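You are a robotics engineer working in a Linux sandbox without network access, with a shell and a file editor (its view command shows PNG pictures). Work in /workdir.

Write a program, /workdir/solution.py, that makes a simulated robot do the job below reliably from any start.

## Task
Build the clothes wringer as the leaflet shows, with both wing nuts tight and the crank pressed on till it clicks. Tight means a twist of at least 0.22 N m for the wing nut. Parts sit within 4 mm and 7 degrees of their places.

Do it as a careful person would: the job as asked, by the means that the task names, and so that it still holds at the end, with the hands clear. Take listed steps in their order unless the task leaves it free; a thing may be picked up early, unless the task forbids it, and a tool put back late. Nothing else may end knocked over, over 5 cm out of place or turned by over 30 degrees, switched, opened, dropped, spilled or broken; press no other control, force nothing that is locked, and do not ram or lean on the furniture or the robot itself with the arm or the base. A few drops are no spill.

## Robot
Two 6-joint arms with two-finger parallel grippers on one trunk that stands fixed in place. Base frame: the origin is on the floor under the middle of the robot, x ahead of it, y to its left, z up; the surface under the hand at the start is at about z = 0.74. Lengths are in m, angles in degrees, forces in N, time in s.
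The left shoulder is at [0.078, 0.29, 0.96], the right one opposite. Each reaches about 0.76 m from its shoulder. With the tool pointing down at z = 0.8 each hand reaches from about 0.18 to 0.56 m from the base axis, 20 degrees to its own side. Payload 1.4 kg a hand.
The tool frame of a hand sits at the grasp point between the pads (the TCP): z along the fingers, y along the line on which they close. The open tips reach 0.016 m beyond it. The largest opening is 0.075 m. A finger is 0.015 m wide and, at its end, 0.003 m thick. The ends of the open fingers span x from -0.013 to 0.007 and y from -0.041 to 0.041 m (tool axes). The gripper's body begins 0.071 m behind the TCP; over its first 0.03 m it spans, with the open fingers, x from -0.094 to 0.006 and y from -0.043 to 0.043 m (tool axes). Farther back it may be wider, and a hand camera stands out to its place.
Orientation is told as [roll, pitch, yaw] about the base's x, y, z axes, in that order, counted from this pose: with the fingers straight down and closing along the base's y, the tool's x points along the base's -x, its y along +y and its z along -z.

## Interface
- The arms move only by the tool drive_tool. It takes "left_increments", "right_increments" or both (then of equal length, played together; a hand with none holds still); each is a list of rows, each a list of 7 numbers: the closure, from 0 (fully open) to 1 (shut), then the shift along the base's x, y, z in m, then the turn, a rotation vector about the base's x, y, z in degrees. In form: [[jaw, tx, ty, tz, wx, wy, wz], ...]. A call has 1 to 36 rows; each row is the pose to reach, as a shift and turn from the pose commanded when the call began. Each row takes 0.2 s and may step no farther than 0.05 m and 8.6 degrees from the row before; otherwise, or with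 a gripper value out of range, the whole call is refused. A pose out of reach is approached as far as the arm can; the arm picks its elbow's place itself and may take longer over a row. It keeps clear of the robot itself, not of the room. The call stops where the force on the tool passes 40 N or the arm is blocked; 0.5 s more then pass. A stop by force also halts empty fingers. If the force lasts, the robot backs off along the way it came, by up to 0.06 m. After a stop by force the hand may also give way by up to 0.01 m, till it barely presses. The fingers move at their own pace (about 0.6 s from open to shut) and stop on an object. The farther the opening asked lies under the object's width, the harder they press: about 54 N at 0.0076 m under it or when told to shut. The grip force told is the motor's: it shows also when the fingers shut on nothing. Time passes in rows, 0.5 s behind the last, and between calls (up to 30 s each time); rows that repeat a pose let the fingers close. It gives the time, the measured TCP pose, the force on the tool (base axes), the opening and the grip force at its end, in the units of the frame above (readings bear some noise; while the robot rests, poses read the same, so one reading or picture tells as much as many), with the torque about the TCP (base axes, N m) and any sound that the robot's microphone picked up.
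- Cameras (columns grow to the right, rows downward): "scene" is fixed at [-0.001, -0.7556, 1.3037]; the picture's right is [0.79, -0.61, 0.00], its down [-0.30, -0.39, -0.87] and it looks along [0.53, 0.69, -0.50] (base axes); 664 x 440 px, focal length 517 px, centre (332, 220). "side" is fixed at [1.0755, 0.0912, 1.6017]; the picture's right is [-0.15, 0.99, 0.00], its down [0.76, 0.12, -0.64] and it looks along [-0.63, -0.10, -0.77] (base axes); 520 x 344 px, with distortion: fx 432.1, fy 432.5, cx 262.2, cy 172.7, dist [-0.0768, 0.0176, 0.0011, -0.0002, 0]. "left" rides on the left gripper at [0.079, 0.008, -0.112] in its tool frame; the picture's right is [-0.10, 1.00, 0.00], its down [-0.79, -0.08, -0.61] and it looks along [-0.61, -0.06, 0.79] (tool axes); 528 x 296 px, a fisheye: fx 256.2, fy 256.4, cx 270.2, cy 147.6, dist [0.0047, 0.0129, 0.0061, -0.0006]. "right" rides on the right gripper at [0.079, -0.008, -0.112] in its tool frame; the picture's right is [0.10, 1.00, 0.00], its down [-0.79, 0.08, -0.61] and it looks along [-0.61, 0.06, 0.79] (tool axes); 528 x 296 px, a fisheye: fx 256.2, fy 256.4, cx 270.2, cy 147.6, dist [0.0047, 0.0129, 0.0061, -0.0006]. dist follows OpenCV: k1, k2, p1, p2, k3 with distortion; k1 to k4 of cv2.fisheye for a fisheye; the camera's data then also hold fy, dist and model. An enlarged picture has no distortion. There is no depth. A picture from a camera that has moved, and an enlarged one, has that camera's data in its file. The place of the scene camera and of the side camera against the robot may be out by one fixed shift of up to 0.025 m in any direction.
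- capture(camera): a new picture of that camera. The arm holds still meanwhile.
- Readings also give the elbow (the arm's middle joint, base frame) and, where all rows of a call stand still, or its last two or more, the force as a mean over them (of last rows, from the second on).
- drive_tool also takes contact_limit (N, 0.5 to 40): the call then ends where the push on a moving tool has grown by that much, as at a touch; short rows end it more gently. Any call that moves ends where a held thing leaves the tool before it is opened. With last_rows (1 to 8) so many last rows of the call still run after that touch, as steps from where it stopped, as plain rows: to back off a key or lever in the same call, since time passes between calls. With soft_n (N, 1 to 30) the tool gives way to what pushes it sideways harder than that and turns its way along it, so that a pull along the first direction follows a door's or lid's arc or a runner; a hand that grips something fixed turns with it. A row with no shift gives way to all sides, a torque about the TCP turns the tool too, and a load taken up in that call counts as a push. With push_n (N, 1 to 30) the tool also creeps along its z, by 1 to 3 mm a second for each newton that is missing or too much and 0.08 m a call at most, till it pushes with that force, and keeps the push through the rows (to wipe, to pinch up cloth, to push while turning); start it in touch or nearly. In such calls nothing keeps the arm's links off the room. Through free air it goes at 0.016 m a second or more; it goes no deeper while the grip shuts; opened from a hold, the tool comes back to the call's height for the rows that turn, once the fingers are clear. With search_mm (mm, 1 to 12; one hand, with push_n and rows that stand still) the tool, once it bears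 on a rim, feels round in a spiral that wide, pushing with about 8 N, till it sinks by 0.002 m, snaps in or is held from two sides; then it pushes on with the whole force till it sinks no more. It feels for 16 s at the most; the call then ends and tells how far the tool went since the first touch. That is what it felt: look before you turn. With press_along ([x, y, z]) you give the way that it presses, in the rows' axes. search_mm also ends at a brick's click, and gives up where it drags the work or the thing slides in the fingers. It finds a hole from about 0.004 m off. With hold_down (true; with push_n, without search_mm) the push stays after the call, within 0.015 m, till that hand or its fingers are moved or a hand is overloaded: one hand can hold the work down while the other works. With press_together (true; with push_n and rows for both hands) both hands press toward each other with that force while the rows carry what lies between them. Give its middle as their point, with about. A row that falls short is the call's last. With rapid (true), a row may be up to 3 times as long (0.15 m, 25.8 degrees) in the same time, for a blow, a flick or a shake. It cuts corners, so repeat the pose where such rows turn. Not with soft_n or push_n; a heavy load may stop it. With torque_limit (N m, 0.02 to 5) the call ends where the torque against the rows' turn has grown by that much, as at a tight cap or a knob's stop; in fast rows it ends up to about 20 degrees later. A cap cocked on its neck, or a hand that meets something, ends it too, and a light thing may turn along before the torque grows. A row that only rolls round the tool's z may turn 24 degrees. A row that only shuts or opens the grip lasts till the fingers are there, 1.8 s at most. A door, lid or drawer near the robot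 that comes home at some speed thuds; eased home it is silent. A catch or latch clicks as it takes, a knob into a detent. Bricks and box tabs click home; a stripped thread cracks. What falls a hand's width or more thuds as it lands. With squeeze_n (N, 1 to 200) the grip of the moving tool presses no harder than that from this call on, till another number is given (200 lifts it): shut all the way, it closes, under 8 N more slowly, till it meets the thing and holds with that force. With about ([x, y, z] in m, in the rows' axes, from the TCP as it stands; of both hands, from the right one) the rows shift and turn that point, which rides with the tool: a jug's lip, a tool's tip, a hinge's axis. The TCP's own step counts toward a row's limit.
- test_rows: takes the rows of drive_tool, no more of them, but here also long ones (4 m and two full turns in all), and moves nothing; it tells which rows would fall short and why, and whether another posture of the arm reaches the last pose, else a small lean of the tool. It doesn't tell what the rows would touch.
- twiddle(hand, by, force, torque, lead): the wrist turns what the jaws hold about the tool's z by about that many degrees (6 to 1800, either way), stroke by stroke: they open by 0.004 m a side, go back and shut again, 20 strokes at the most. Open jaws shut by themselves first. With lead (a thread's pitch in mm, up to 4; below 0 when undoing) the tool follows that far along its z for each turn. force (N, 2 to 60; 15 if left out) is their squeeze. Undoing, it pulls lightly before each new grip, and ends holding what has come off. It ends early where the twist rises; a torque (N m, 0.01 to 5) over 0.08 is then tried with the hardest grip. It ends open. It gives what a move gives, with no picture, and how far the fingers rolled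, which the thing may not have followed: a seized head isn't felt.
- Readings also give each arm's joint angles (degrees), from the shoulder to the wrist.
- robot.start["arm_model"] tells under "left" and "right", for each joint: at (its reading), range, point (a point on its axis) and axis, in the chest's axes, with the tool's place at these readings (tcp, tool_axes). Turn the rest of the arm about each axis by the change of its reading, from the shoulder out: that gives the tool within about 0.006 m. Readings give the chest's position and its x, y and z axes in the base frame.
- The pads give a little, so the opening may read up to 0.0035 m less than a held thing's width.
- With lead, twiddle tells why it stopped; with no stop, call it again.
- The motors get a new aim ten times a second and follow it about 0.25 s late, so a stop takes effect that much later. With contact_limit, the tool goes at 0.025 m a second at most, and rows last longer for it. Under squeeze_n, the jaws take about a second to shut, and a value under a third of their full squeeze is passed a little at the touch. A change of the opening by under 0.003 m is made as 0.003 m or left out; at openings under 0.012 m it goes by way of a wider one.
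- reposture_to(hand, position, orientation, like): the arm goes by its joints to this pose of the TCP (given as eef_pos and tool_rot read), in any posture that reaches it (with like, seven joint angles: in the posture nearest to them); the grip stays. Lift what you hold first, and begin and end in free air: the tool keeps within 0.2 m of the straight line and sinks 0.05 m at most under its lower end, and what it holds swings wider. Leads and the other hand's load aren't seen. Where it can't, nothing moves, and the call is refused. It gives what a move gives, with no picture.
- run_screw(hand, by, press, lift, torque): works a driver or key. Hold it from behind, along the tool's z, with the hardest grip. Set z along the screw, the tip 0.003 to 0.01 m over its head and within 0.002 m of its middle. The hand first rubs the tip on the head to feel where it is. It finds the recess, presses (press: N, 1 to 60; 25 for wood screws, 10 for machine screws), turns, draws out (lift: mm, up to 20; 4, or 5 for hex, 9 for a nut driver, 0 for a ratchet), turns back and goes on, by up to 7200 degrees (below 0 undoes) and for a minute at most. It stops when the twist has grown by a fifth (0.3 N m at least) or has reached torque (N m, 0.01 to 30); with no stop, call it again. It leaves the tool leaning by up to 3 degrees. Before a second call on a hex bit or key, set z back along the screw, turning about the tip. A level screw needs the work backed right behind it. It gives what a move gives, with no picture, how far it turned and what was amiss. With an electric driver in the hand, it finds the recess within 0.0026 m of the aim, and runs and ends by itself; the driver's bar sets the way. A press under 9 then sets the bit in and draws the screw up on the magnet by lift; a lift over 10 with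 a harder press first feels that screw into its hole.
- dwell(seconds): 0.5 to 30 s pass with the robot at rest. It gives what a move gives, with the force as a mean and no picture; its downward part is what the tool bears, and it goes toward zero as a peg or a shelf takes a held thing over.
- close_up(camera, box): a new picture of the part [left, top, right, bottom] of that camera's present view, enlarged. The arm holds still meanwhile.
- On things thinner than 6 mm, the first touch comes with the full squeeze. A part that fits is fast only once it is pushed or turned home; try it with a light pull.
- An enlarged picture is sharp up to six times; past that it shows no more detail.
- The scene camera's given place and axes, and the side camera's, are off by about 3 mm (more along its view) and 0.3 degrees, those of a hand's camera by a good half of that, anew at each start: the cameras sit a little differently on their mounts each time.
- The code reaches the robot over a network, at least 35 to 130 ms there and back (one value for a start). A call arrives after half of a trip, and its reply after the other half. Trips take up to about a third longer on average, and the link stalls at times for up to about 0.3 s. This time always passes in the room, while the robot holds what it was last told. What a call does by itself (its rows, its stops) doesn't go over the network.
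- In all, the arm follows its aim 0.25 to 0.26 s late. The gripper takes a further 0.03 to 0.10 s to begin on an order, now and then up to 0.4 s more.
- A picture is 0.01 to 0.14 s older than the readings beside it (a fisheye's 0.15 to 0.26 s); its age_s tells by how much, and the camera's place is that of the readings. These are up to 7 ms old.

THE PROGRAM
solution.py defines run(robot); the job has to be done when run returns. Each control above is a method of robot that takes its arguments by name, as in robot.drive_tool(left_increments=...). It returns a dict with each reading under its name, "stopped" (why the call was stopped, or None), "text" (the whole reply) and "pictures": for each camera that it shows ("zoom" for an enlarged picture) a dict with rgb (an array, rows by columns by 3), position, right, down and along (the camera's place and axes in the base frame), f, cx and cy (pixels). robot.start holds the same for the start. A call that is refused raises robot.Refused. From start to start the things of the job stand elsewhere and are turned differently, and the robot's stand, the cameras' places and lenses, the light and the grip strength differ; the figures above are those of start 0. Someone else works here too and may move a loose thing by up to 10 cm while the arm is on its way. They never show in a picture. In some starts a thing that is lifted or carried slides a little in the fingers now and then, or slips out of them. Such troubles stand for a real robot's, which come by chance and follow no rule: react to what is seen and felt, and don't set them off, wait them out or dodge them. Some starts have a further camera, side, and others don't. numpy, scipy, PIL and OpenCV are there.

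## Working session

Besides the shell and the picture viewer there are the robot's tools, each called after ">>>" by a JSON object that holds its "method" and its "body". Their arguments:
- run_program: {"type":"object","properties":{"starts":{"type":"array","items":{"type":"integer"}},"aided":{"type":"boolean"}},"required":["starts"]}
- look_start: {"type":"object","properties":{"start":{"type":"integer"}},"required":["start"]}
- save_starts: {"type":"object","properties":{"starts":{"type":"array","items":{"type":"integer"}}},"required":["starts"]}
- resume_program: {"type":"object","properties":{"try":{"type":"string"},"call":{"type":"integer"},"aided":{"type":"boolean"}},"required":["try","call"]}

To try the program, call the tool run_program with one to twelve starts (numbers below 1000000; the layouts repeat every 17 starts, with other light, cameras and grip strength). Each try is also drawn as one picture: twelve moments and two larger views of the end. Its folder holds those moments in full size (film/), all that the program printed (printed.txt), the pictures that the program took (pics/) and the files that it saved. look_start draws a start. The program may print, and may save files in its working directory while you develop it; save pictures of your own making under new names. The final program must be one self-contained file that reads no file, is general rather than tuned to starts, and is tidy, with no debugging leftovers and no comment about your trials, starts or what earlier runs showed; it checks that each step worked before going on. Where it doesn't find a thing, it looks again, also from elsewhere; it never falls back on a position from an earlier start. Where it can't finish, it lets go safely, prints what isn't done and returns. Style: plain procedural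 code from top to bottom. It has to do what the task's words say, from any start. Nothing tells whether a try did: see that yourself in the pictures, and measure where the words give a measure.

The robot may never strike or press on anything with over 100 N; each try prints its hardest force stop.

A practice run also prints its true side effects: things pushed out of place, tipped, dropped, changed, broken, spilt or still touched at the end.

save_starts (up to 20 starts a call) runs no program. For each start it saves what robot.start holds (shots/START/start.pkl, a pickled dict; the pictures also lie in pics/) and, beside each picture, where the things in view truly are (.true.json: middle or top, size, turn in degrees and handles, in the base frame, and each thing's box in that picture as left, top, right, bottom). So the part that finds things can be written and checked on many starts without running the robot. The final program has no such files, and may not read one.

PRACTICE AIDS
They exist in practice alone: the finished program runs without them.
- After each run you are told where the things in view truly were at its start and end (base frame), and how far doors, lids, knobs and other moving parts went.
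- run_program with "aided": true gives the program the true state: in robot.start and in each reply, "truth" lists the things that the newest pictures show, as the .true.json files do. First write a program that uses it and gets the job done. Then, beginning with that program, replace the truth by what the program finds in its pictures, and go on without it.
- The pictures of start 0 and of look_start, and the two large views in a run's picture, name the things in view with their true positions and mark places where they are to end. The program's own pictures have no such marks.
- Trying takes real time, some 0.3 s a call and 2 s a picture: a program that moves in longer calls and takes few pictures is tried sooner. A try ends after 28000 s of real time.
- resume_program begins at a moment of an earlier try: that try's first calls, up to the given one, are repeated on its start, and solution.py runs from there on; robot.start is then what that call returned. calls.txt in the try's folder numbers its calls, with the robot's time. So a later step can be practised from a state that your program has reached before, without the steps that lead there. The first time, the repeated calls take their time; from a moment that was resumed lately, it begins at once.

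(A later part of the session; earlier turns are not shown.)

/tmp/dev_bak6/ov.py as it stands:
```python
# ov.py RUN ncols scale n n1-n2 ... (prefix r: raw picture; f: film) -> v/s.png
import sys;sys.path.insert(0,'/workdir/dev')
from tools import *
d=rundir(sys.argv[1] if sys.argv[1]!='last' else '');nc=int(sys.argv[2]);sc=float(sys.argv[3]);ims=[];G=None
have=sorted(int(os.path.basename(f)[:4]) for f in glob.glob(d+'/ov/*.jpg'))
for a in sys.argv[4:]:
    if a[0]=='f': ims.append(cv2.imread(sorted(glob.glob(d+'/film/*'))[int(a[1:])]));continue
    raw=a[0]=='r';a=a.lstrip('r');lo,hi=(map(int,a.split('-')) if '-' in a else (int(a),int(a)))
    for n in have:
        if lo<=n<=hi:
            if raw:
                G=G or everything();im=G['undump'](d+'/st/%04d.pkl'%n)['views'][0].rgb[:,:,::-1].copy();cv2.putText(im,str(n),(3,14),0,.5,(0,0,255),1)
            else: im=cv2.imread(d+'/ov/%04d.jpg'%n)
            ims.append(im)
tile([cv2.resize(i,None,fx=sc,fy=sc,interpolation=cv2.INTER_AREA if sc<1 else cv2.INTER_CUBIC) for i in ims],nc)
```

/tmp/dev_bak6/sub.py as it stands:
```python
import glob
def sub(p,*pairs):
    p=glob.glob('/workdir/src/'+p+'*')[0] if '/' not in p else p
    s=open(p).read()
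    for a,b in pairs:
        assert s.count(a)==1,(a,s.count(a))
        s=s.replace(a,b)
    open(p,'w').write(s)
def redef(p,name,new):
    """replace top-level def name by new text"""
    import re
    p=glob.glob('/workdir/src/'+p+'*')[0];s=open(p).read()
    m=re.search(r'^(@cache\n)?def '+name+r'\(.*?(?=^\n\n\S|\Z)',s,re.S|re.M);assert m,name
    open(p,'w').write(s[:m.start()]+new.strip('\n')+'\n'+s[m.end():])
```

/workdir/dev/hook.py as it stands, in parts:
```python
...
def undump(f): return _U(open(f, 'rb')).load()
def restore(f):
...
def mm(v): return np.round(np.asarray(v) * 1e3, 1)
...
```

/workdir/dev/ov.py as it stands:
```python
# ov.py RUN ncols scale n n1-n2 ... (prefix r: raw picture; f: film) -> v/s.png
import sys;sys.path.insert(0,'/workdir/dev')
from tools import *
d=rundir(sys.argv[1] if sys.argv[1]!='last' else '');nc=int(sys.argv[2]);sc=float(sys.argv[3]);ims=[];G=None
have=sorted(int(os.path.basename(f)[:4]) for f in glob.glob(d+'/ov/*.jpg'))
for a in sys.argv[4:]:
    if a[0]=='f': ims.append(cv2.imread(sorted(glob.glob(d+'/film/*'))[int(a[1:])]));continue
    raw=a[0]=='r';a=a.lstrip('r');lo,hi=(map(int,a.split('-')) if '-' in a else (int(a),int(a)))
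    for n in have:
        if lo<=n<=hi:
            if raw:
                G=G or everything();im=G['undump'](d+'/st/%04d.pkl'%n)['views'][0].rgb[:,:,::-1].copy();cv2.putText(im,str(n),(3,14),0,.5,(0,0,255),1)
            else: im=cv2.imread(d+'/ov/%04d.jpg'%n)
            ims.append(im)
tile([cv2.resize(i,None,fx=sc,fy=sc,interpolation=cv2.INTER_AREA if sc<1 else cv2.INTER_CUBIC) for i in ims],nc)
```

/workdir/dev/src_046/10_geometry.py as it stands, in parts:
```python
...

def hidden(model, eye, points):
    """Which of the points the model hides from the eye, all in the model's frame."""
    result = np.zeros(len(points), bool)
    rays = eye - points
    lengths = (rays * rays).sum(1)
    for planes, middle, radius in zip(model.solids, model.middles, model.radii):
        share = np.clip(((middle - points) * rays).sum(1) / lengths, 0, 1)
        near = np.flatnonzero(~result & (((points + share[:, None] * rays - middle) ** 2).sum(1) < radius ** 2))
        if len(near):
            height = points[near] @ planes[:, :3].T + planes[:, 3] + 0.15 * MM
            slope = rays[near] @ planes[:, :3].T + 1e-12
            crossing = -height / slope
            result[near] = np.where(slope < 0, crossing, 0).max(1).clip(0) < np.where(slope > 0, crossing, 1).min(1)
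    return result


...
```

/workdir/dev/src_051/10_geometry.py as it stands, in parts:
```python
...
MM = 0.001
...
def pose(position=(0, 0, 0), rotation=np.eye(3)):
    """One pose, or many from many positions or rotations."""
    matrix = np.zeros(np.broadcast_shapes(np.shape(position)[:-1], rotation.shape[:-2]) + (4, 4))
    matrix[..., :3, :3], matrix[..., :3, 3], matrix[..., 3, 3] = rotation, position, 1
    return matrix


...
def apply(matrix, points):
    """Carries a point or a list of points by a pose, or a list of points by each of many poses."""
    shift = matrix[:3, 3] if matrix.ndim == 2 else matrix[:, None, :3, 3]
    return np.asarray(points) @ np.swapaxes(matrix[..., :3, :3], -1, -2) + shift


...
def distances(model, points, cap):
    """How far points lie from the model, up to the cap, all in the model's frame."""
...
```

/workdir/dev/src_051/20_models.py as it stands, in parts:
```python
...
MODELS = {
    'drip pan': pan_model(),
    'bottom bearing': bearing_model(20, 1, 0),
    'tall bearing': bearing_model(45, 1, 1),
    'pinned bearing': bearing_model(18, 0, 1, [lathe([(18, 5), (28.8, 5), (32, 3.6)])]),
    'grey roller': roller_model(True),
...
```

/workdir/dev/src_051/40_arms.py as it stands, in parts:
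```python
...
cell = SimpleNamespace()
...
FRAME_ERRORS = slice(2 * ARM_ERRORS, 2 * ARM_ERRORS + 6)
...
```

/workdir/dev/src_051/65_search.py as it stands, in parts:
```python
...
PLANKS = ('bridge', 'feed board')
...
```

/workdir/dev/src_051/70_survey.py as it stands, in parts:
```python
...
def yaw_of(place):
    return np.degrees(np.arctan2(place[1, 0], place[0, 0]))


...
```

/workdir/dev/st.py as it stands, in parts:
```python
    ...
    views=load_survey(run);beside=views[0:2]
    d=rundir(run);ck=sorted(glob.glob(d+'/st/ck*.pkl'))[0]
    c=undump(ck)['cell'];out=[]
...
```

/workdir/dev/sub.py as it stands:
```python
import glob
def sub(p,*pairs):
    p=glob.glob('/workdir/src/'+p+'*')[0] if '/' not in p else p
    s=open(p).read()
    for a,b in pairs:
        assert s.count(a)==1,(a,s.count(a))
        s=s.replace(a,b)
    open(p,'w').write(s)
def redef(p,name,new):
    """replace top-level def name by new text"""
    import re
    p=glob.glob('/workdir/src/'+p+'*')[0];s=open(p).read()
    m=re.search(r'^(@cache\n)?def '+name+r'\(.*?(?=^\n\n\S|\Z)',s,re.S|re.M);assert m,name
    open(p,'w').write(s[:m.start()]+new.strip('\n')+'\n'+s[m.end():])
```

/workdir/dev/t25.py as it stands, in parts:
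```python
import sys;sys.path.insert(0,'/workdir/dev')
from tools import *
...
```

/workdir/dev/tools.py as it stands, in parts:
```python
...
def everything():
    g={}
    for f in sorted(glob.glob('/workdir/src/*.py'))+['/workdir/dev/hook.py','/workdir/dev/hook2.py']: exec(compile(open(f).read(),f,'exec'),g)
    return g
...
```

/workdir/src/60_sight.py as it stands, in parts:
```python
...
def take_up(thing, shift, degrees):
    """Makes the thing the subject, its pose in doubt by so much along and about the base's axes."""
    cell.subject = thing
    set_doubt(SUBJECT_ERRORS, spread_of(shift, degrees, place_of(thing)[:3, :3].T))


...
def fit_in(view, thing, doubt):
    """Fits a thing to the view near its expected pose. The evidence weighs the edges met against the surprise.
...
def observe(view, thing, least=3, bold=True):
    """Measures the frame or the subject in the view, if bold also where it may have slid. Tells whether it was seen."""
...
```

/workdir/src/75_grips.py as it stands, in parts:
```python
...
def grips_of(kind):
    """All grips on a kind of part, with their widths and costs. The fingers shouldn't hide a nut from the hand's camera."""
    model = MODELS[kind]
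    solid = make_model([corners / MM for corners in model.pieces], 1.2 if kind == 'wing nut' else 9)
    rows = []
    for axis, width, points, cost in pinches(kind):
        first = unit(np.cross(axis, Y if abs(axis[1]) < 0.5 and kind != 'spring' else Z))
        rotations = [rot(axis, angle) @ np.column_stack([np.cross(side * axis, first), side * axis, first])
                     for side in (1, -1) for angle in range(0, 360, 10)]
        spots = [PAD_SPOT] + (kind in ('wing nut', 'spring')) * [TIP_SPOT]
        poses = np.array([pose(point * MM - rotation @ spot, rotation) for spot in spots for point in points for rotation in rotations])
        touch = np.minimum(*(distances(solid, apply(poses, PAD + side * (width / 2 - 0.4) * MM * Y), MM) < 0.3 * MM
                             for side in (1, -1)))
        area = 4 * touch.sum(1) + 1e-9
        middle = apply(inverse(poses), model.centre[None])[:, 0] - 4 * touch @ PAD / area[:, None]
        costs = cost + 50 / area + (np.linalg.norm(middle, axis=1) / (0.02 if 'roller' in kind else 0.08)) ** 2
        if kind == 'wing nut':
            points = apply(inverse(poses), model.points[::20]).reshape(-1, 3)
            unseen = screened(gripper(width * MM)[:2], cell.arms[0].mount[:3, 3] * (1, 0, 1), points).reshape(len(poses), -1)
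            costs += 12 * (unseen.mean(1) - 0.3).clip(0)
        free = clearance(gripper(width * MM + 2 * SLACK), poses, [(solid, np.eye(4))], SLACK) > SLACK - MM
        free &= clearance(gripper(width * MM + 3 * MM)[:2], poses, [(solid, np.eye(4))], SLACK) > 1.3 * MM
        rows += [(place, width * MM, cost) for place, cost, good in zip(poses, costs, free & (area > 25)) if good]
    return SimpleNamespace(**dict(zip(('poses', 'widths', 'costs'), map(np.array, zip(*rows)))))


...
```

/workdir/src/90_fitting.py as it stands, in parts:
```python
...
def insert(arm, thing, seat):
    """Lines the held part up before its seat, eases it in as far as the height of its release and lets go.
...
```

```bash
cd /workdir; python3 - <<'E'
import sys; sys.path.insert(0,'/workdir/dev')
from sub import *
sub('75',('''costs. The fingers shouldn't hide a nut from the hand's camera."""
    model = MODELS[kind]
''','''costs.

    For the hand's camera to make a part out, the fingers shouldn't hide a nut, nor should a plank lie right before the lens.
    """
    model, eye = MODELS[kind], cell.arms[0].mount[:3, 3] * (1, 0, 1)
'''),("cell.arms[0].mount[:3, 3] * (1, 0, 1), points)","eye, points)"),
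('''            costs += 12 * (unseen.mean(1) - 0.3).clip(0)
''','''            costs += 12 * (unseen.mean(1) - 0.3).clip(0)
        if kind in PLANKS:
            costs += 5 * (distances(model, apply(poses, [eye])[:, 0], 0.03) < 0.025)
'''))
E
awk '/INSERT . wing nut/{p=1} p' runs/052_start83/out.txt | awk '/frame is not seen/{c++} {print} c==3{n++} n>22{exit}' | tail -75 | cut -c1-130
```

```text
[744 1358s]  fit r wing nut 0.69 n106 x5 e27 [-0.  -3.3 -1. ] [-2.7 -0.2 -0.1]
[744 1358s] INSERT r wing nut [  20.7 -126.   198. ] h4 tilt52 yaw54
[746 1363s]  fit r wing nut 0.71 n107 x1 e31 [-0.9 -1.1  0.2] [ 0.7 -0.  -0.3]
[747 1363s]  fit r frame 0.29 n15 x34 e-13 [  1.3   5.9 -12.1] [ 0.1 -0.   1.1]
[747 1363s]  fit r wing nut 0.67 n88 x0 e22 [-0.2 -0.3  0.1] [ 0.1  0.3 -0.2]
[747 1363s]  M r  NOFRAME L26 [  16.5 -124.9  224.7] [ 0.5  0.1 -0. ] v [5.]  F [-4. -0. -2.]
[748 1371s]  post l True [-105.5  134.9  284.9]
[749 1371s]  fit l frame 0.50 n51 x26 e-5 [-14.6  -8.3  -5.2] [ 0.1  0.1 -0.6]
[749 1371s]  fit l frame 0.51 n38 x28 e-6 BOLD [-12.8 -14.5 -21.1] [-0.  -0.  -0.7]
[749 1371s]  fit l wing nut 0.58 n29 x0 e5 [-1.  -1.2 -0.1] [ 0. -0.  0.]
[749 1371s]  M l  NOFRAME L26 [  16.5 -125.1  225.1] [0.5 0.  0. ] v [4.8]  F [-3. -0. -1.]
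[750 1371s]  fit l frame 0.47 n34 x22 e-5 [-14.   -4.4  -2.3] [ 0.1 -0.3 -1.1]
[750 1371s]  fit l frame 0.44 n32 x6 e-1 BOLD [-13.1  -6.5  -3.4] [ 0.   0.1 -0.3]
[750 1371s]  fit l wing nut 0.72 n94 x0 e28 [-0.2  0.1  0.1] [-0.   0.2 -0.1]
[750 1371s]  M l  NOFRAME L26 [  16.4 -125.   225.1] [0.5 0.1 0. ] v [4.8]  F [-3. -0. -1.]
[752 1380s]  post l True [-60.2  41.5 449. ]
[753 1380s]  fit l frame 0.51 n33 x20 e-4 [-14.7   0.4  -5.1] [ 0.2  0.1 -2.4]
[753 1380s]  fit l wing nut 0.73 n16 x0 e5 [-0.5 -0.1 -0.1] [ 0.  0. -0.]
[753 1380s]  M l  NOFRAME L26 [  16.7 -124.4  225.4] [ 0.5 -0.   0. ] v [4.8]  F [-2.  0. -1.]
[754 1380s]  fit l frame 0.20 n45 x22 e-17 [-12.1  -8.   -2.5] [-0.2 -0.8 -1.2]
[754 1380s]  fit l frame 0.50 n36 x7 e1 BOLD [-15.   -3.6  -4.9] [-0.2  0.  -3.7]
[754 1380s]  fit l wing nut 0.81 n51 x0 e20 [-0.2 -0.4 -0.1] [-0.1 -0.1  0.1]
[754 1380s]  M l  NOFRAME L26 [  16.7 -124.5  225.4] [ 0.5 -0.   0.1] v [4.8]  F [-2.  0. -1.]
[755 1384s]  post l True [-58.5  41.  444.1]
[756 1384s]  fit l frame 0.48 n35 x26 e-7 [-15.4  -0.3  -5.1] [ 0.2  0.  -0.5]
[756 1384s]  fit l frame 0.54 n31 x4 e2 BOLD [-15.    0.3  -3.9] [ 0.  -0.  -3.8]
[756 1384s]  fit l wing nut 0.72 n15 x0 e5 [ 0.  -0.4  0.5] [-0. -0. -0.]
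[756 1384s]  M l  NOFRAME L26 [  17.  -124.4  225.6] [ 0.4 -0.1 -0. ] v [4.8]  F [-2. -0. -1.]
[757 1384s]  fit l frame 0.21 n49 x22 e-17 [-13.4  -4.2  -4.7] [ 0.1 -0.  -0.3]
[757 1384s]  fit l frame 0.47 n37 x7 e-0 BOLD [-15.   -3.6  -4.9] [-0.2 -0.  -3.9]
[757 1384s]  fit l wing nut 0.79 n51 x0 e19 [-0.2 -0.3  0. ] [-0.  -0.2  0.1]
[757 1384s]  M l  NOFRAME L26 [  17.  -124.5  225.6] [ 0.4 -0.1 -0. ] v [4.8]  F [-2. -0. -1.]
wing nut: the frame is not seen where it was
[757 1384s] RECOVER
[760 1388s]  fit r wing nut 0.72 n107 x0 e32 [ 0.  -0.1 -0. ] [ 0.2 -0.  -0.4]
[762 1392s]  fit l frame 0.67 n86 x17 e16 [-6.9  1.2 -2. ] [-0.  -0.1 -3.1]
[762 1392s] INSERT r wing nut [  20.7 -126.   198. ] h4 tilt52 yaw22
[765 1400s]  fit r wing nut 0.69 n103 x0 e27 [-0.2 -0.2  0.2] [-0.5  0.6  0.3]
[766 1400s]  fit r frame 0.53 n35 x6 e2 [-6.1  0.   0.2] [ 0.  -0.1 -1.1]
[766 1400s]  fit r wing nut 0.70 n84 x0 e23 [0.  0.1 0. ] [ 0.1  0.2 -0.3]
[766 1400s]  M r  NOFRAME L26 [  23.  -126.5  224.4] [-0.6  0.5  0. ] v [3.3]  F [ 0. -1. -1.]
[766 1400s]  post l False [-342.7  476.8  390.1]
wing nut: the frame is not seen where it was
[766 1400s] RECOVER
[769 1405s]  fit r wing nut 0.68 n103 x0 e27 [-0.2 -0.1  0. ] [-0.1 -0.1  0.2]
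[771 1409s]  fit l frame 0.69 n79 x3 e20 [-2.8 -0.  -1.1] [-0.1 -0.1 -0.7]
[771 1409s] INSERT r wing nut [  20.7 -126.   198. ] h4 tilt52 yaw22
[774 1414s]  fit r wing nut 0.71 n103 x0 e30 [-0.1  0.  -0. ] [ 0.4  0.1 -0.4]
[775 1414s]  fit r frame 0.56 n33 x4 e3 [-4.3  0.1  0.2] [ 0.  -0.1 -0.7]
[775 1414s]  fit r wing nut 0.69 n84 x0 e23 [ 0.2  0.1 -0. ] [ 0.1  0.2 -0.2]
[775 1414s]  M r  NOFRAME L26 [  22.2 -125.5  224. ] [ 0.4  0.2 -0.3] v [3.]  F [ 2. -0.  0.]
[775 1414s]  post l False [-340.5  475.5  389.4]
wing nut: the frame is not seen where it was
[775 1414s] RECOVER
[778 1419s]  fit r wing nut 0.71 n105 x0 e31 [-0.2 -0.1  0. ] [ 0.3  0.1 -0.2]
[778 1419s] PUT_AWAY
[784 1434s]  fit l frame 0.70 n50 x1 e14 [-0.  -0.2  0.6] [ 0.   0.  -0.8]
[785 1439s] TAKE r wing nut [-199.6  115.3   21.5] w4 tilt31 yaw119 [-13.6   0.   23.1]
[788 1442s]  fit r wing nut 0.75 n104 x1 e34 [ 1.4  1.3 -3.4] [-1.8 -0.   1.1]
[790 1445s]  fit r wing nut 0.74 n134 x2 e42 [-0.8  0.7  0.2] [0.2 0.6 0.6]
[792 1448s]  fit r wing nut 0.69 n135 x1 e36 [0.1 0.5 0.1] [ 0.1 -0.   0.6]
[794 1451s]  took 2.7  [-0.1  0.  -0.3] [0.  0.1 0. ]
[796 1453s]  fit r wing nut 0.81 n38 x1 e15 [-0.3 -0.5 -0.5] [-0.4 -0.1  0.1]
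[796 1453s] INSERT r wing nut [  20.7 -126.   198. ] h4 tilt30 yaw51
[798 1458s]  fit r wing nut 0.85 n39 x0 e16 [ 0.3  0.2 -0.4] [ 1.4 -0.9  0.3]
[799 1458s]  fit r frame 0.61 n67 x5 e11 [-4.6 -0.3  0.8] [-0.2  0.2 -0.2]
[799 1458s]  fit r wing nut 0.81 n32 x0 e12 [ 0.1  0.2 -0.1] [ 0.4 -0.2  0. ]
[799 1458s]  M r   L26 [  27.  -124.6  226.5] [ 1.2 -1.5  0.5] v [1.5]  F [1. 0. 1.]
[800 1466s]  post l True [-149.9   62.2  369.5]
[801 1466s]  fit l frame 0.68 n63 x1 e16 [-1.2  0.1 -1.4] [ 0.  -0.  -0.1]
[801 1466s]  fit l wing nut 0.63 n33 x1 e7 [ 0.  -1.5  0.9] [-0.2  0.2  0.1]
[801 1466s]  M l   L26 [  26.5 -125.2  227.1] [ 1.3 -1.6  0.6] v [0.9]  F [-0. -0.  0.]
[802 1466s]  fit l frame 0.68 n55 x1 e14 [-0.4  1.   0.4] [-0.1 -0.1 -0.3]
[802 1466s]  fit l wing nut 0.76 n108 x3 e35 [-0.1 -0.1  0.2] [-1.5  1.1  0.3]
[802 1466s]  M l   L26 [  26.2 -125.6  227.5] [ 0.5 -1.   0.8] v [0.7]  F [-0. -0.  0.]
```

```bash
cd /workdir; python3 - <<'E'
import glob,re,numpy as np,sys
sys.path.insert(0,'/workdir/dev')
from tools import *
g=everything();globals().update(g)
for d in sorted(glob.glob('runs/052_*')):
    out=[]
    for f in sorted(glob.glob(d+'/st/ck*.pkl')):
        F=undump(f)['cell']['frame'].pose;out.append(np.r_[F[:2,3]*1e3,yaw_of(F)])
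    out=np.array(out)
    print(d[9:],' '.join(f'{k}:{np.round(v,0).astype(int)}'.replace('  ',' ') for k,v in enumerate(np.diff(out,axis=0)) if np.abs(v*(1,1,3)).max()>3))
E
```

```text
start102 
start71 
start74 13:[-3 0 0]
start75 13:[-3 0 1]
start79 13:[-4 0 0]
start80 
start83 12:[8 0 4] 13:[-9 0 -3]
start85 
start88 
start91 
start92 
start96 13:[-5 -1 0] 14:[ 3 0 -1]
```

```bash
cd /workdir; awk '/STROKE/{p=1} p{print} /CK wing nut/{exit}' runs/052_start83/out.txt | grep -E "fit . frame|STROKE" | cut -c1-110 | head -70
```

```text
[591 1029s]  STROKE [-20.7 126.  203.4] 116 [-1.5  0.5 -1.5] [-0.   0.1  0. ] -60
[596 1038s]  fit l frame 0.49 n37 x8 e-0 [ 1.8  0.4 -1.1] [ 0.2 -0.1 -0.2]
[596 1038s]  STROKE [-20.7 126.  203.3] 97 [2.  4.6 1.6] [ 0.  -0.5  0. ] 10
[601 1050s]  fit l frame 0.77 n40 x3 e13 [ 1.6  0.2 -0.4] [ 0.2 -0.  -0.2]
[601 1050s]  STROKE [-20.7 126.  203.3] 6 [1.6 3.  1.4] [ 0.1 -0.5 -0. ] 11
[606 1061s]  fit l frame 0.50 n44 x7 e1 [-0.6  0.4 -0.8] [ 0.   0.1 -0. ]
[607 1064s]  STROKE [-20.7 126.  203. ] -80 [ 0.4 -0.7  1.2] [ 0.1 -0.5  0. ] 13
[612 1074s]  fit l frame 0.71 n31 x1 e8 [-0.9  0.2 -0.4] [ 0.1  0.  -0.2]
[612 1074s]  STROKE [-20.7 125.9 202.8] -173 [1.9 2.5 1.3] [-0.2 -0.5  0.1] 10
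[617 1086s]  fit l frame 0.51 n41 x6 e2 [ 0.6 -0.  -0.8] [-0.  -0.   0.1]
[618 1089s]  STROKE [-20.7 126.  202.4] 100 [ 1.6 -0.2  0.9] [ 0.1 -0.  -0. ] 13
[623 1099s]  fit l frame 0.49 n45 x3 e2 [-0.1 -0.3 -0.5] [-0.2 -0.   0.3]
[623 1099s]  STROKE [-20.7 126.  202.5] 6 [2.1 3.4 1.4] [ 0.  -0.6  0. ] 10
[628 1110s]  fit l frame 0.53 n45 x7 e2 [-0.4  0.5 -0.8] [ 0.  0. -0.]
[628 1110s]  STROKE [-20.7 126.  202. ] -83 [2.7 2.9 2.1] [-0.1 -0.2  0.1] 10
[633 1122s]  fit l frame 0.53 n45 x6 e3 [-0.7  0.2 -0.8] [-0.  0.  0.]
[633 1122s]  STROKE [-20.7 126.  201.8] -174 [1.5 3.1 1.4] [ 0.  -0.6  0. ] 10
[638 1134s]  fit l frame 0.51 n45 x6 e2 [-0.7  0.3 -0.8] [ 0.1  0.  -0.2]
[639 1137s]  STROKE [-20.7 126.  201.5] 100 [1.2 0.1 1.3] [-0.1 -0.3  0.1] 13
[644 1146s]  fit l frame 0.76 n26 x1 e8 [ 0.4 -0.2 -0.3] [-0.1 -0.   0.2]
[644 1146s]  STROKE [-20.6 126.1 201.3] 7 [1.2 2.8 1.9] [ 0.2 -0.5 -0. ] 10
[649 1157s]  fit l frame 0.58 n45 x6 e5 [-0.3  0.5 -0.6] [ 0.1  0.  -0. ]
[650 1161s]  STROKE [-20.7 126.  201.1] -80 [1.4 0.9 1.8] [-0.2 -0.5  0.1] 13
[655 1170s]  fit l frame 0.48 n41 x4 e1 [ 0.6 -0.2 -0.7] [-0.  -0.   0.2]
[655 1170s]  STROKE [-20.7 126.  200.8] -174 [2.6 3.5 1. ] [-0.2 -0.2  0.1] 10
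[660 1181s]  fit l frame 0.78 n29 x3 e9 [-0.6  0.5  0. ] [0.  0.  0.1]
[661 1185s]  STROKE [-20.7 125.8 200.4] 101 [0.4 0.4 0.5] [ 0.1 -0.1 -0. ] 14
[666 1195s]  fit l frame 0.83 n29 x2 e11 [-0.8  0.3 -0.9] [0.  0.  0.1]
[666 1195s]  STROKE [-20.7 125.9 200.1] 7 [1.5 2.9 1.4] [ 0.  -0.5  0. ] 10
[671 1206s]  fit l frame 0.58 n43 x8 e4 [-0.4  0.4 -0.9] [-0.  0.  0.]
[672 1210s]  STROKE [-20.7 126.  199.8] -90 [-0.6 -0.8 -0.2] [ 0.5  0.4 -0.2] 3
[677 1219s]  fit l frame 0.80 n30 x1 e11 [-0.7  0.2 -0.6] [-0.  0.  0.]
[678 1222s]  STROKE [-20.7 125.9 199.7] -166 [1.6 1.5 2. ] [-0.1 -0.1  0. ] 17
[684 1232s]  fit l frame 0.82 n29 x4 e10 [-0.8  0.5  0. ] [-0.1  0.   0.1]
[685 1235s]  STROKE [-20.7 125.8 199.4] 89 [-0.9 -0.7 -0.9] [ 0.4  0.4 -0.2] 2
[690 1245s]  fit l frame 0.56 n47 x8 e4 [-0.8  0.1 -1. ] [-0.1  0.   0. ]
[691 1248s]  STROKE [-20.7 126.  199.2] 18 [1.2 0.5 2.3] [ 0.1 -0.4  0. ] 21
[697 1259s]  fit l frame 0.89 n27 x1 e12 [-0.8  0.2 -0.3] [-0.1  0.   0. ]
[698 1262s]  STROKE [-20.7 125.9 198.9] -80 [1.8 0.7 1. ] [-0.  -0.4  0. ] 12
[703 1272s]  fit l frame 0.85 n39 x2 e16 [-0.6  0.1 -0.5] [-0.1  0.  -0. ]
[703 1272s]  STROKE [-20.7 125.9 198.6] -173 [1.3 3.5 1.5] [-0.1 -0.3  0.1] 11
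[708 1284s]  fit l frame 0.85 n31 x1 e13 [-0.6  0.2  0.3] [-0.  0. -0.]
[708 1284s]  STROKE [-20.7 125.9 198.7] 98 [2.4 3.3 2.2] [-0.  -0.3  0. ] 10
[713 1296s]  fit l frame 0.93 n28 x1 e14 [-0.7  0.1  0.6] [-0.1  0.   0. ]
[713 1296s]  STROKE [-20.7 125.9 198.5] 8 [2.  3.7 2. ] [-0.  -0.4  0. ] 12
[718 1307s]  fit l frame 0.85 n36 x23 e8 [-1.   0.3  1.7] [-0.  0. -0.]
[719 1310s]  STROKE [-20.6 125.9 197.2] -90 [-2.1 -2.2 -1.6] [ 0.7  0.1 -0.3] 3
[724 1320s]  fit l frame 0.86 n41 x9 e15 [-1. -0. -1.] [-0.1  0.  -0. ]
[725 1324s]  STROKE [-20.7 126.  197.5] -163 [1.1 1.2 2.5] [ 0.2 -0.4 -0. ] 20
[730 1328s]  fit l frame 0.86 n56 x10 e21 [-1.3 -1.2  0.3] [-0.2  0.1 -4. ]
```

```bash
cd /workdir; awk -F'[][ ]' '$2>=718 && $2<=736' runs/052_start83/out.txt | cut -c1-120; python3 dev/ov.py 052_start83 3 0.8 718-736
```

```text
[718 1307s]  fit l wing nut 0.39 n93 x27 e-12 [ 0.1 -5.2  0.3] [-0.3 -0.3 -4.7]
[718 1307s]  fit l wing nut 0.39 n114 x28 e-13 [ 0.1 -2.9  0.3] [  0.6  -0.1 -29.5]
[718 1307s]  fit l wing nut 0.69 n128 x7 e32 [ 1.  -1.4  0.3] [ 0.4 -1.  24. ]
[718 1307s]  fit l wing nut 0.69 n124 x2 e33 [ 0.  -0.1  0.3] [ 0.6 -0.9 -6.7]
[718 1307s]  fit l wing nut 0.67 n129 x7 e30 [ 0.   1.  -0.1] [ -0.6  -0.1 -25.6]
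[718 1307s]  fit l wing nut 0.33 n132 x6 e-14 [0.3 1.5 0.2] [  0.1  -0.  -23.5]
[718 1307s]  fit l wing nut 0.69 n124 x2 e33 [ 0.  -0.1  0.3] [ 0.6 -0.9 -6.7]
[718 1307s]  fit l wing nut 0.69 n124 x2 e33 [ 0.  -0.1  0.3] [ 0.6 -0.9 -6.7]
[718 1307s]  fit l frame 0.85 n36 x23 e8 [-1.   0.3  1.7] [-0.  0. -0.]
[719 1310s]  STROKE [-20.6 125.9 197.2] -90 [-2.1 -2.2 -1.6] [ 0.7  0.1 -0.3] 3
[721 1315s]   swing -80 -79.6 34.8 [-7.9  1.1  0.1] [-0.03 -0.37  0.21]
[724 1320s]  fit l wing nut 0.35 n122 x8 e-11 [ 1.3 -1.2 -0.1] [ 0.4 -0.1 27.4]
[724 1320s]  fit l wing nut 0.36 n123 x1 e-8 [ 1.  -0.1 -0. ] [ 0.2 -0.2 -2.8]
[724 1320s]  fit l wing nut 0.56 n104 x9 e12 [ 1.7 -2.2 -0. ] [-0.3 -0.3 27.3]
[724 1320s]  fit l wing nut 0.74 n107 x2 e34 [ 1.5 -1.6  0. ] [-0.   0.2  9.8]
[724 1320s]  fit l wing nut 0.74 n107 x5 e33 [1.1 1.3 0. ] [ -0.1   0.2 -20.2]
[724 1320s]  fit l wing nut 0.36 n131 x6 e-10 [ 0.8 -2.5 -0.3] [ 0.3  0.1 19.3]
[724 1320s]  fit l wing nut 0.74 n107 x2 e34 [ 1.5 -1.6  0. ] [-0.   0.2  9.8]
[724 1320s]  fit l wing nut 0.74 n107 x2 e34 [ 1.5 -1.6  0. ] [-0.   0.2  9.8]
[724 1320s]  fit l frame 0.86 n41 x9 e15 [-1. -0. -1.] [-0.1  0.  -0. ]
[725 1324s]  STROKE [-20.7 126.  197.5] -163 [1.1 1.2 2.5] [ 0.2 -0.4 -0. ] 20
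[727 1326s] STOPPED stopped in row 3 (left hand): the torque grew by the amount asked; the commanded pose is now the mea
[727 1326s]   swing -80 3.7 3.0 [-0.2  0.4 -0.7] [ 0.09 -0.03 -0.1 ]
[728 1327s]   swing -1 0.4 3.0 [ 1.9 -3.1  0. ] [-0.06  0.2   0.38]
[730 1328s]  fit l wing nut 0.35 n115 x6 e-10 [ 1.9 -0.3  0.4] [  0.1  -0.1 -23.2]
[730 1328s]  fit l wing nut 0.34 n134 x4 e-12 [-0.5 -2.  -0.1] [  0.2   0.1 -19.1]
[730 1328s]  fit l wing nut 0.74 n111 x12 e31 [ 0.4 -2.3  0.1] [ 0.2  0.1 34.2]
[730 1328s]  fit l wing nut 0.76 n107 x0 e36 [ 0.7 -0.3  0.3] [0.1 0.2 4.2]
[730 1328s]  fit l wing nut 0.75 n108 x7 e34 [0.9 2.1 0.3] [  0.1   0.3 -25.8]
[730 1328s]  fit l wing nut 0.40 n115 x7 e-4 [2.2 1.7 0.5] [ -0.2  -0.2 -24.4]
[730 1328s]  fit l wing nut 0.76 n107 x0 e36 [ 0.7 -0.3  0.3] [0.1 0.2 4.2]
[730 1328s]  fit l wing nut 0.76 n107 x0 e36 [ 0.7 -0.3  0.3] [0.1 0.2 4.2]
[730 1328s]  fit l frame 0.86 n56 x10 e21 [-1.3 -1.2  0.3] [-0.2  0.1 -4. ]
[732 1334s] == CK wing nut wall 3313 cpu 440
[733 1340s] TAKE r wing nut [-203.7  123.1   18.3] w4 tilt52 yaw91 [11.7  0.  19.8]
```

View /workdir/v/s.png

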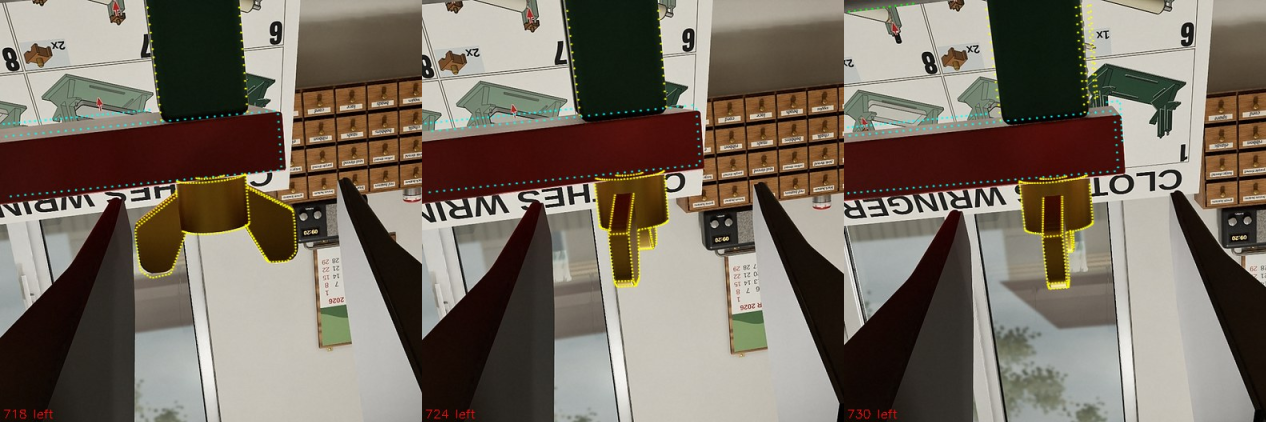

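```bash
cd /workdir; cat > /tmp/a.py <<'E'
import sys,re;sys.path.insert(0,'/workdir/dev')
from tools import *
g=everything();globals().update(g)
d=restore('/workdir/runs/052_start83/st/0730.pkl');view=d['views'][0]
nut=cell.seats[12].part
def show(t): print(t,mm(cell.frame.pose[:3,3]),round(yaw_of(cell.frame.pose),2),np.degrees(np.sqrt(np.diag(cell.doubt)[FRAME_ERRORS][3:])),mm(np.sqrt(np.diag(cell.doubt)[FRAME_ERRORS][:3])),round(yaw_of(nut.pose),1))
show('before')
expected=nut.pose
take_up(nut,np.array([0.2, 0.2, 0.4]) * MM,(0.5,0.5,10))
observe(view,nut,0);show('nut')
f=fit_in(view,cell.frame,cell.doubt);print(mm(f.twist[:3]),np.degrees(f.twist[3:]),f.score)
print(np.round(f.weight/1e4,1))
observe(view,cell.frame,6,bold=False);show('frame')
F=undump('/workdir/runs/052_start83/st/ck0732.pkl')['cell']['frame'].pose;print(mm(F[:3,3]),yaw_of(F))
for n in (585,591,650,700,713,724):
  for f in glob.glob(f'/workdir/runs/052_start83/st/0{n}.pkl'):
    F=undump(f)['cell']['frame'].pose;print(n,mm(F[:3,3]),yaw_of(F))
E
python3 /tmp/a.py; grep -n "^def spread_of" -A10 src/*.py | cut -d- -f3-; grep -n "^def register" -A32 src/30_vision.py; grep -n "^def refine" -A40 src/30_vision.py
```

```text
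before [525.5 -88.  740.5] 4.87 [0.07 0.07 0.79] [4.6 4.4 1.1] 171.9
nut [526.1 -87.8 740.5] 4.88 [0.07 0.07 0.78] [2.5 1.9 1.1] 176.1
[-1.3 -1.2  0.3] [-0.21  0.06 -4.03] 0.8567141001769593
[[ 53.7  21.8 -20.6   0.   -0.4  -0.3]
 [ 21.8 562.4  -1.9  -0.1   0.   -3.5]
 [-20.6  -1.9 205.7   0.    4.4  -0. ]
 [  0.   -0.1   0.    0.   -0.    0. ]
 [ -0.4   0.    4.4  -0.    0.1   0. ]
 [ -0.3  -3.5  -0.    0.    0.    0.1]]
frame [523.4 -88.6 740.5] 3.73 [0.07 0.07 0.66] [2.3 1.8 1.1] 177.1
[523.4 -88.6 740.5] 3.7313938463810197
585 [527.1 -86.5 740.6] 5.744819837919445
591 [526.9 -86.5 740.5] 5.66501821257159
713 [525.3 -87.  740.5] 5.021285682286205
724 [525.1 -87.8 740.5] 4.852345862549744
src/30_vision.py:120:def spread_of(shift, degrees, axes=np.eye(3)):
    """A 6 x 6 spread from the uncertainties along and about three axes."""
    result = np.zeros((6, 6))
    result[:3, :3] = axes * (np.ones(3) * shift) ** 2 @ axes.T
    result[3:, 3:] = axes * np.radians(np.ones(3) * degrees) ** 2 @ axes.T
    return result


def responses(view, shrink):
    """Maps of how clear an edge is near each pixel, for eight directions, on a smaller picture."""
    if shrink not in view.responses:
175:def register(view, body, pivot, slack, screens=(), tries=3):
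176-    """Like refine for one body in one view, where it may lie as far off as the slack allows.
177-
178-    It tries out shifts across the picture together with the two other motions that warp the body's image most.
179-    """
180-    model, place = body
181-    index = visible_edges(view, model, place, screens)
182-    if len(index) < 10:
183-        return SimpleNamespace(motion=np.eye(4), score=0.0, count=0.0, information=0 * slack)
184-    index = index[::len(index) // 250 + 1]
185-    points, tangents = apply(place, model.points[index]), model.tangents[index] @ place[:3, :3].T
186-    across, sight = view.pose[:3, :2], unit(pivot - view.pose[:3, 3])
187-    depth = max(0.05, apply(inverse(view.pose), pivot)[2])
188-    reach = min(120, 2 * np.sqrt(np.trace(across.T @ slack[:3, :3] @ across)) * view.f / depth)
189-    shrink = int(np.clip(reach / 20, 2, 4))
190-    others = np.column_stack([np.r_[sight, 0, 0, 0], np.eye(6)[:, 3:]])
191-    others = others @ np.linalg.cholesky(others.T @ slack @ others)
192-    normals = edge_pixels(view, points, tangents)[1]
193-    warps = edge_slopes(view, points, normals, pivot) @ others
194-    _, sizes, modes = np.linalg.svd(warps - normals @ np.linalg.lstsq(normals, warps, rcond=0.05)[0], full_matrices=False)
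195-    steps = 1.5 * shrink * np.sqrt(len(points)) / sizes
196-    guesses = []
197-    for first in either_way(1.8, steps[0]):
198-        for second in either_way(1.5, steps[1]):
199-            twist = others @ (first * modes[0] + second * modes[1])
200-            start = moved(pose(pivot), twist[:3], np.degrees(twist[3:])) @ pose(-pivot)
201-            scores = slide_scores(view, apply(start, points), tangents @ start[:3, :3].T, int(reach / shrink) + 1, shrink)
202-            guesses += [(score, shifted(start, sideways(view, pivot, shift * shrink))) for score, shift in best_shifts(scores, tries)]
203-    fits = []
204-    for _, guess in sorted(guesses, key=lambda entry: -entry[0])[:tries]:
205-        fit = refine([view], [(model, guess @ place)], apply(guess, pivot), slack, (5 * shrink, 3 * shrink, 4, 3), screens)
206-        fit.motion = fit.motion @ guess
207-        fits.append(fit)
78:def refine(views, bodies, pivot, slack, reaches=(12, 5, 3), screens=()):
79-    """Moves rigidly joined bodies, a list of (model, pose), until their edges meet the pictures' edges.
80-
81-    The slack is the 6 x 6 spread of the shift of the pivot and of the turn about it (radians) that is
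82-    believed possible. Returns the motion, the share of the edges that were met and the information gained.
83-    """
84-    belief = np.linalg.inv(slack)
85-    total, information, met, seen = np.zeros(6), belief, 0.0, 0.0
86-    motion = np.eye(4)
87-    for reach in reaches:
88-        slopes, offsets, strengths, weights = [], [], [], []
89-        placed = [(model, motion @ place) for model, place in bodies]
90-        for view in views:
91-            for number, (model, place) in enumerate(placed):
92-                index = visible_edges(view, model, place, list(screens) + placed[:number] + placed[number + 1:])
93-                if len(index) < 3:
94-                    continue
95-                points = apply(place, model.points[index])
96-                pixels, normals = edge_pixels(view, points, model.tangents[index] @ place[:3, :3].T)
97-                slopes.append(edge_slopes(view, points, normals, pivot + total[:3]))
98-                found = edge_candidates(view, pixels, normals, reach)
99-                offsets.append(found[0])
100-                strengths.append(found[1])
101-                weights.append((model.lengths[index] * view.f / apply(inverse(view.pose), points)[:, 2] / 8).clip(0, 1))
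102-        if not slopes:
103-            return SimpleNamespace(motion=motion, score=0.0, count=0.0, information=0 * belief)
104-        slopes, offsets, strengths, weights = map(np.concatenate, (slopes, offsets, strengths, weights))
105-        step = np.zeros(6)
106-        for width in np.geomspace(max(reach / 2, 1.2), max(reach / 6, 1.0), 7):
107-            misses = offsets - (slopes @ step)[:, None]
108-            likely = strengths * np.exp(-0.5 * (misses / width) ** 2)
109-            trust = weights * likely.sum(1) / (likely.sum(1) + 0.25) / (2 * width) ** 2
110-            miss = (likely * misses).sum(1) / (likely.sum(1) + 1e-9)
111-            information = slopes.T * trust @ slopes + belief
112-            step += np.linalg.solve(information, slopes.T @ (trust * miss) - belief @ (total + step))
113-        misses = offsets - (slopes @ step)[:, None]
114-        met, seen = weights @ (strengths * np.exp(-0.5 * (misses / 1.5) ** 2)).max(1), weights.sum()
115-        motion = moved(pose(pivot + total[:3]), step[:3], np.degrees(step[3:])) @ pose(-pivot - total[:3]) @ motion
116-        total += step
117-    return SimpleNamespace(motion=motion, score=met / seen, count=seen, information=information - belief)
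118-
```

```bash
cd /workdir; awk '/CK bridge/{p=1} p{print} /STROKE/{exit}' runs/052_start83/out.txt | grep -v "fit . wing nut" | cut -c1-120
```

```text
[538 938s] == CK bridge wall 2447 cpu 358
[540 948s] TAKE l wing nut [-201.8 -111.3   18.9] w4 tilt50 yaw-90 [15.3  0.  19.8]
[548 962s]  took 2.7  [ 1.1 -0.   0.2] [0.  0.3 0. ]
[550 964s] INSERT l wing nut [-20.7 126.  198. ] h4 tilt50 yaw10
[554 972s]  fit l frame 0.69 n81 x1 e22 [-0.9 -1.2  0.8] [-0.1  0.1  0.2]
[554 972s]  M l   L26 [-22.1 124.6 223.5] [ 0.1  1.  -0.6] v [2.2]  F [ 1. -0. -1.]
[555 979s]  post r True [-165.4 -119.1  284.8]
[556 979s]  fit r frame 0.68 n38 x0 e10 [-0.4  0.1 -0.4] [-0.1 -0.   0. ]
[556 979s]  M r   L26 [-22.6 125.  223.8] [ 0.1  0.9 -0.5] v [1.4]  F [ 1. -1.  0.]
[557 979s]  fit r frame 0.68 n86 x1 e22 [-0.4 -1.7  0.4] [0.2 0.4 0.3]
[557 979s]  M r   L26 [-23.4 125.  224. ] [-0.1  1.3 -0.5] v [0.9]  F [ 1. -1.  0.]
[558 982s]  settle l [-1.4  0.9  0.8] [ 0.1 -0.2  0. ]
[559 982s]  fit l frame 0.77 n98 x1 e34 [-1.1 -0.2 -0.4] [-0.1  0.   0.4]
[560 982s]  fit r frame 0.68 n105 x1 e27 [-0.8 -1.3  0.3] [0.1 0.4 0.7]
[560 982s]  M lr   L12 [-22.2 126.9 211.1] [ 0.  -0.2  0. ] v [0.7]  F [0. 0. 1.]
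[561 986s]  settle l [-0.7 -0.3  2. ] [ 0.1 -0.   0.1]
[562 986s]  fit l frame 0.74 n95 x27 e22 [-0.8 -0.1  3.6] [0.  0.  0.3]
[562 986s]  fit l frame 0.81 n97 x3 e37 BOLD [-0.7  0.8 -0.1] [0.1 0.1 4.1]
[563 986s]  fit r frame 0.74 n97 x2 e31 [ 0.7 -0.9 -0.3] [0.2 0.2 0.8]
[563 986s]  M lr   L12 [-21.5 125.3 212.1] [ 0.1 -0.  -2.3] v [0.8]  F [-1.  1.  2.]
[564 990s]  settle l [-0.1 -0.6 -0.2] [-0.2 -0.   0. ]
[565 990s]  fit l frame 0.81 n86 x16 e29 [0.1 0.1 2.6] [0.3 0.  2.3]
[566 990s]  fit r frame 0.75 n96 x1 e31 [ 0.1 -0.4  0.7] [ 0.2  0.1 -0.4]
[566 990s]  M lr   L12 [-21.2 125.3 209. ] [-0.2 -0.  -0.6] v [0.7]  F [ 0. -0.  1.]
[567 993s]  settle l [ 0.7 -0.4 -0.2] [ 0.1  0.1 -0.1]
[568 993s]  fit l frame 0.79 n84 x31 e21 [0.3 0.4 3.5] [0.3 0.1 2.2]
[568 993s]  fit l frame 0.83 n97 x5 e38 BOLD [ 0.3  0.7 -1.3] [0.1 0.  4. ]
[569 993s]  fit r frame 0.73 n101 x3 e31 [ 0.7 -1.   0.1] [ 0.1  0.3 -2.9]
[569 993s]  M lr   L12 [-20.2 125.2 210.5] [ 0.   0.1 -1.5] v [0.8]  F [-2.  0.  1.]
[570 997s]  settle l [-0.2  1.3 -0.9] [ 0.2 -0.   0. ]
[571 997s]  fit l frame 0.81 n62 x12 e20 [0.1 0.  2. ] [0.1 0.  3.3]
[572 997s]  fit r frame 0.74 n102 x5 e31 [-0.3 -0.5 -1.2] [ 0.1  0.2 -2.3]
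[572 997s]  M lr   L12 [-20.9 127.6 208.8] [ 0.1 -0.1 -0.5] v [0.7]  F [-1. -0.  0.]
[573 1000s]  settle l [ 0.2 -1.4 -0.2] [ 0. -0. -0.]
[574 1000s]  fit l frame 0.83 n85 x21 e28 [0.  0.7 2.7] [0.1 0.  4.1]
[574 1000s]  fit l frame 0.82 n97 x5 e37 BOLD [ 0.   0.7 -1.1] [0.1 0.  4.4]
[575 1000s]  fit r frame 0.76 n94 x3 e31 [ 0.1 -0.  -0.9] [ 0.1  0.2 -2.6]
[575 1000s]  M lr   L12 [-20.8 124.2 209.4] [-0.1 -0.1 -0.5] v [0.7]  F [-1.  0.  0.]
[577 1003s]  fit l frame 0.88 n97 x7 e42 [ 0.2  0.  -1.5] [0.  0.  3.4]
[578 1003s]  fit r frame 0.79 n91 x1 e33 [ 0.2  0.3 -0.7] [ 0.1  0.1 -2.4]
[578 1003s]  M lr   L4 [-20.8 125.  202.7] [-0.1 -0.  -0.8] v [0.7]  F [-1.  0.  2.]
[581 1010s]  caught True [-1.5 -0.5 -0.2] [ 0.01 -0.02  0.07]
[584 1013s]  fit l frame 0.21 n117 x22 e-31 [-9.6 -3.6 -1. ] [ 0.1  0.1 -1.3]
[585 1013s]  fit r frame 0.69 n67 x4 e17 [ 0.1 -0.1 -1.4] [ 0.1  0.  -0.7]
[585 1013s]  sits True [[-0.5, -1.2, 5.5]]
[585 1013s]  ended at [-21.2 124.8 203.5] [  0.2    0.25 110.2 ]
[589 1025s]  fit l frame 0.22 n197 x58 e-60 [ 4.  -1.4 -7.4] [-0.1 -0.2  1.4]
[591 1029s]  fit l frame 0.48 n111 x12 e3 [-5.6 -2.6  2.1] [-0.2  0.1 -1.7]
[591 1029s]  STROKE [-20.7 126.  203.4] 116 [-1.5  0.5 -1.5] [-0.   0.1  0. ] -60
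```

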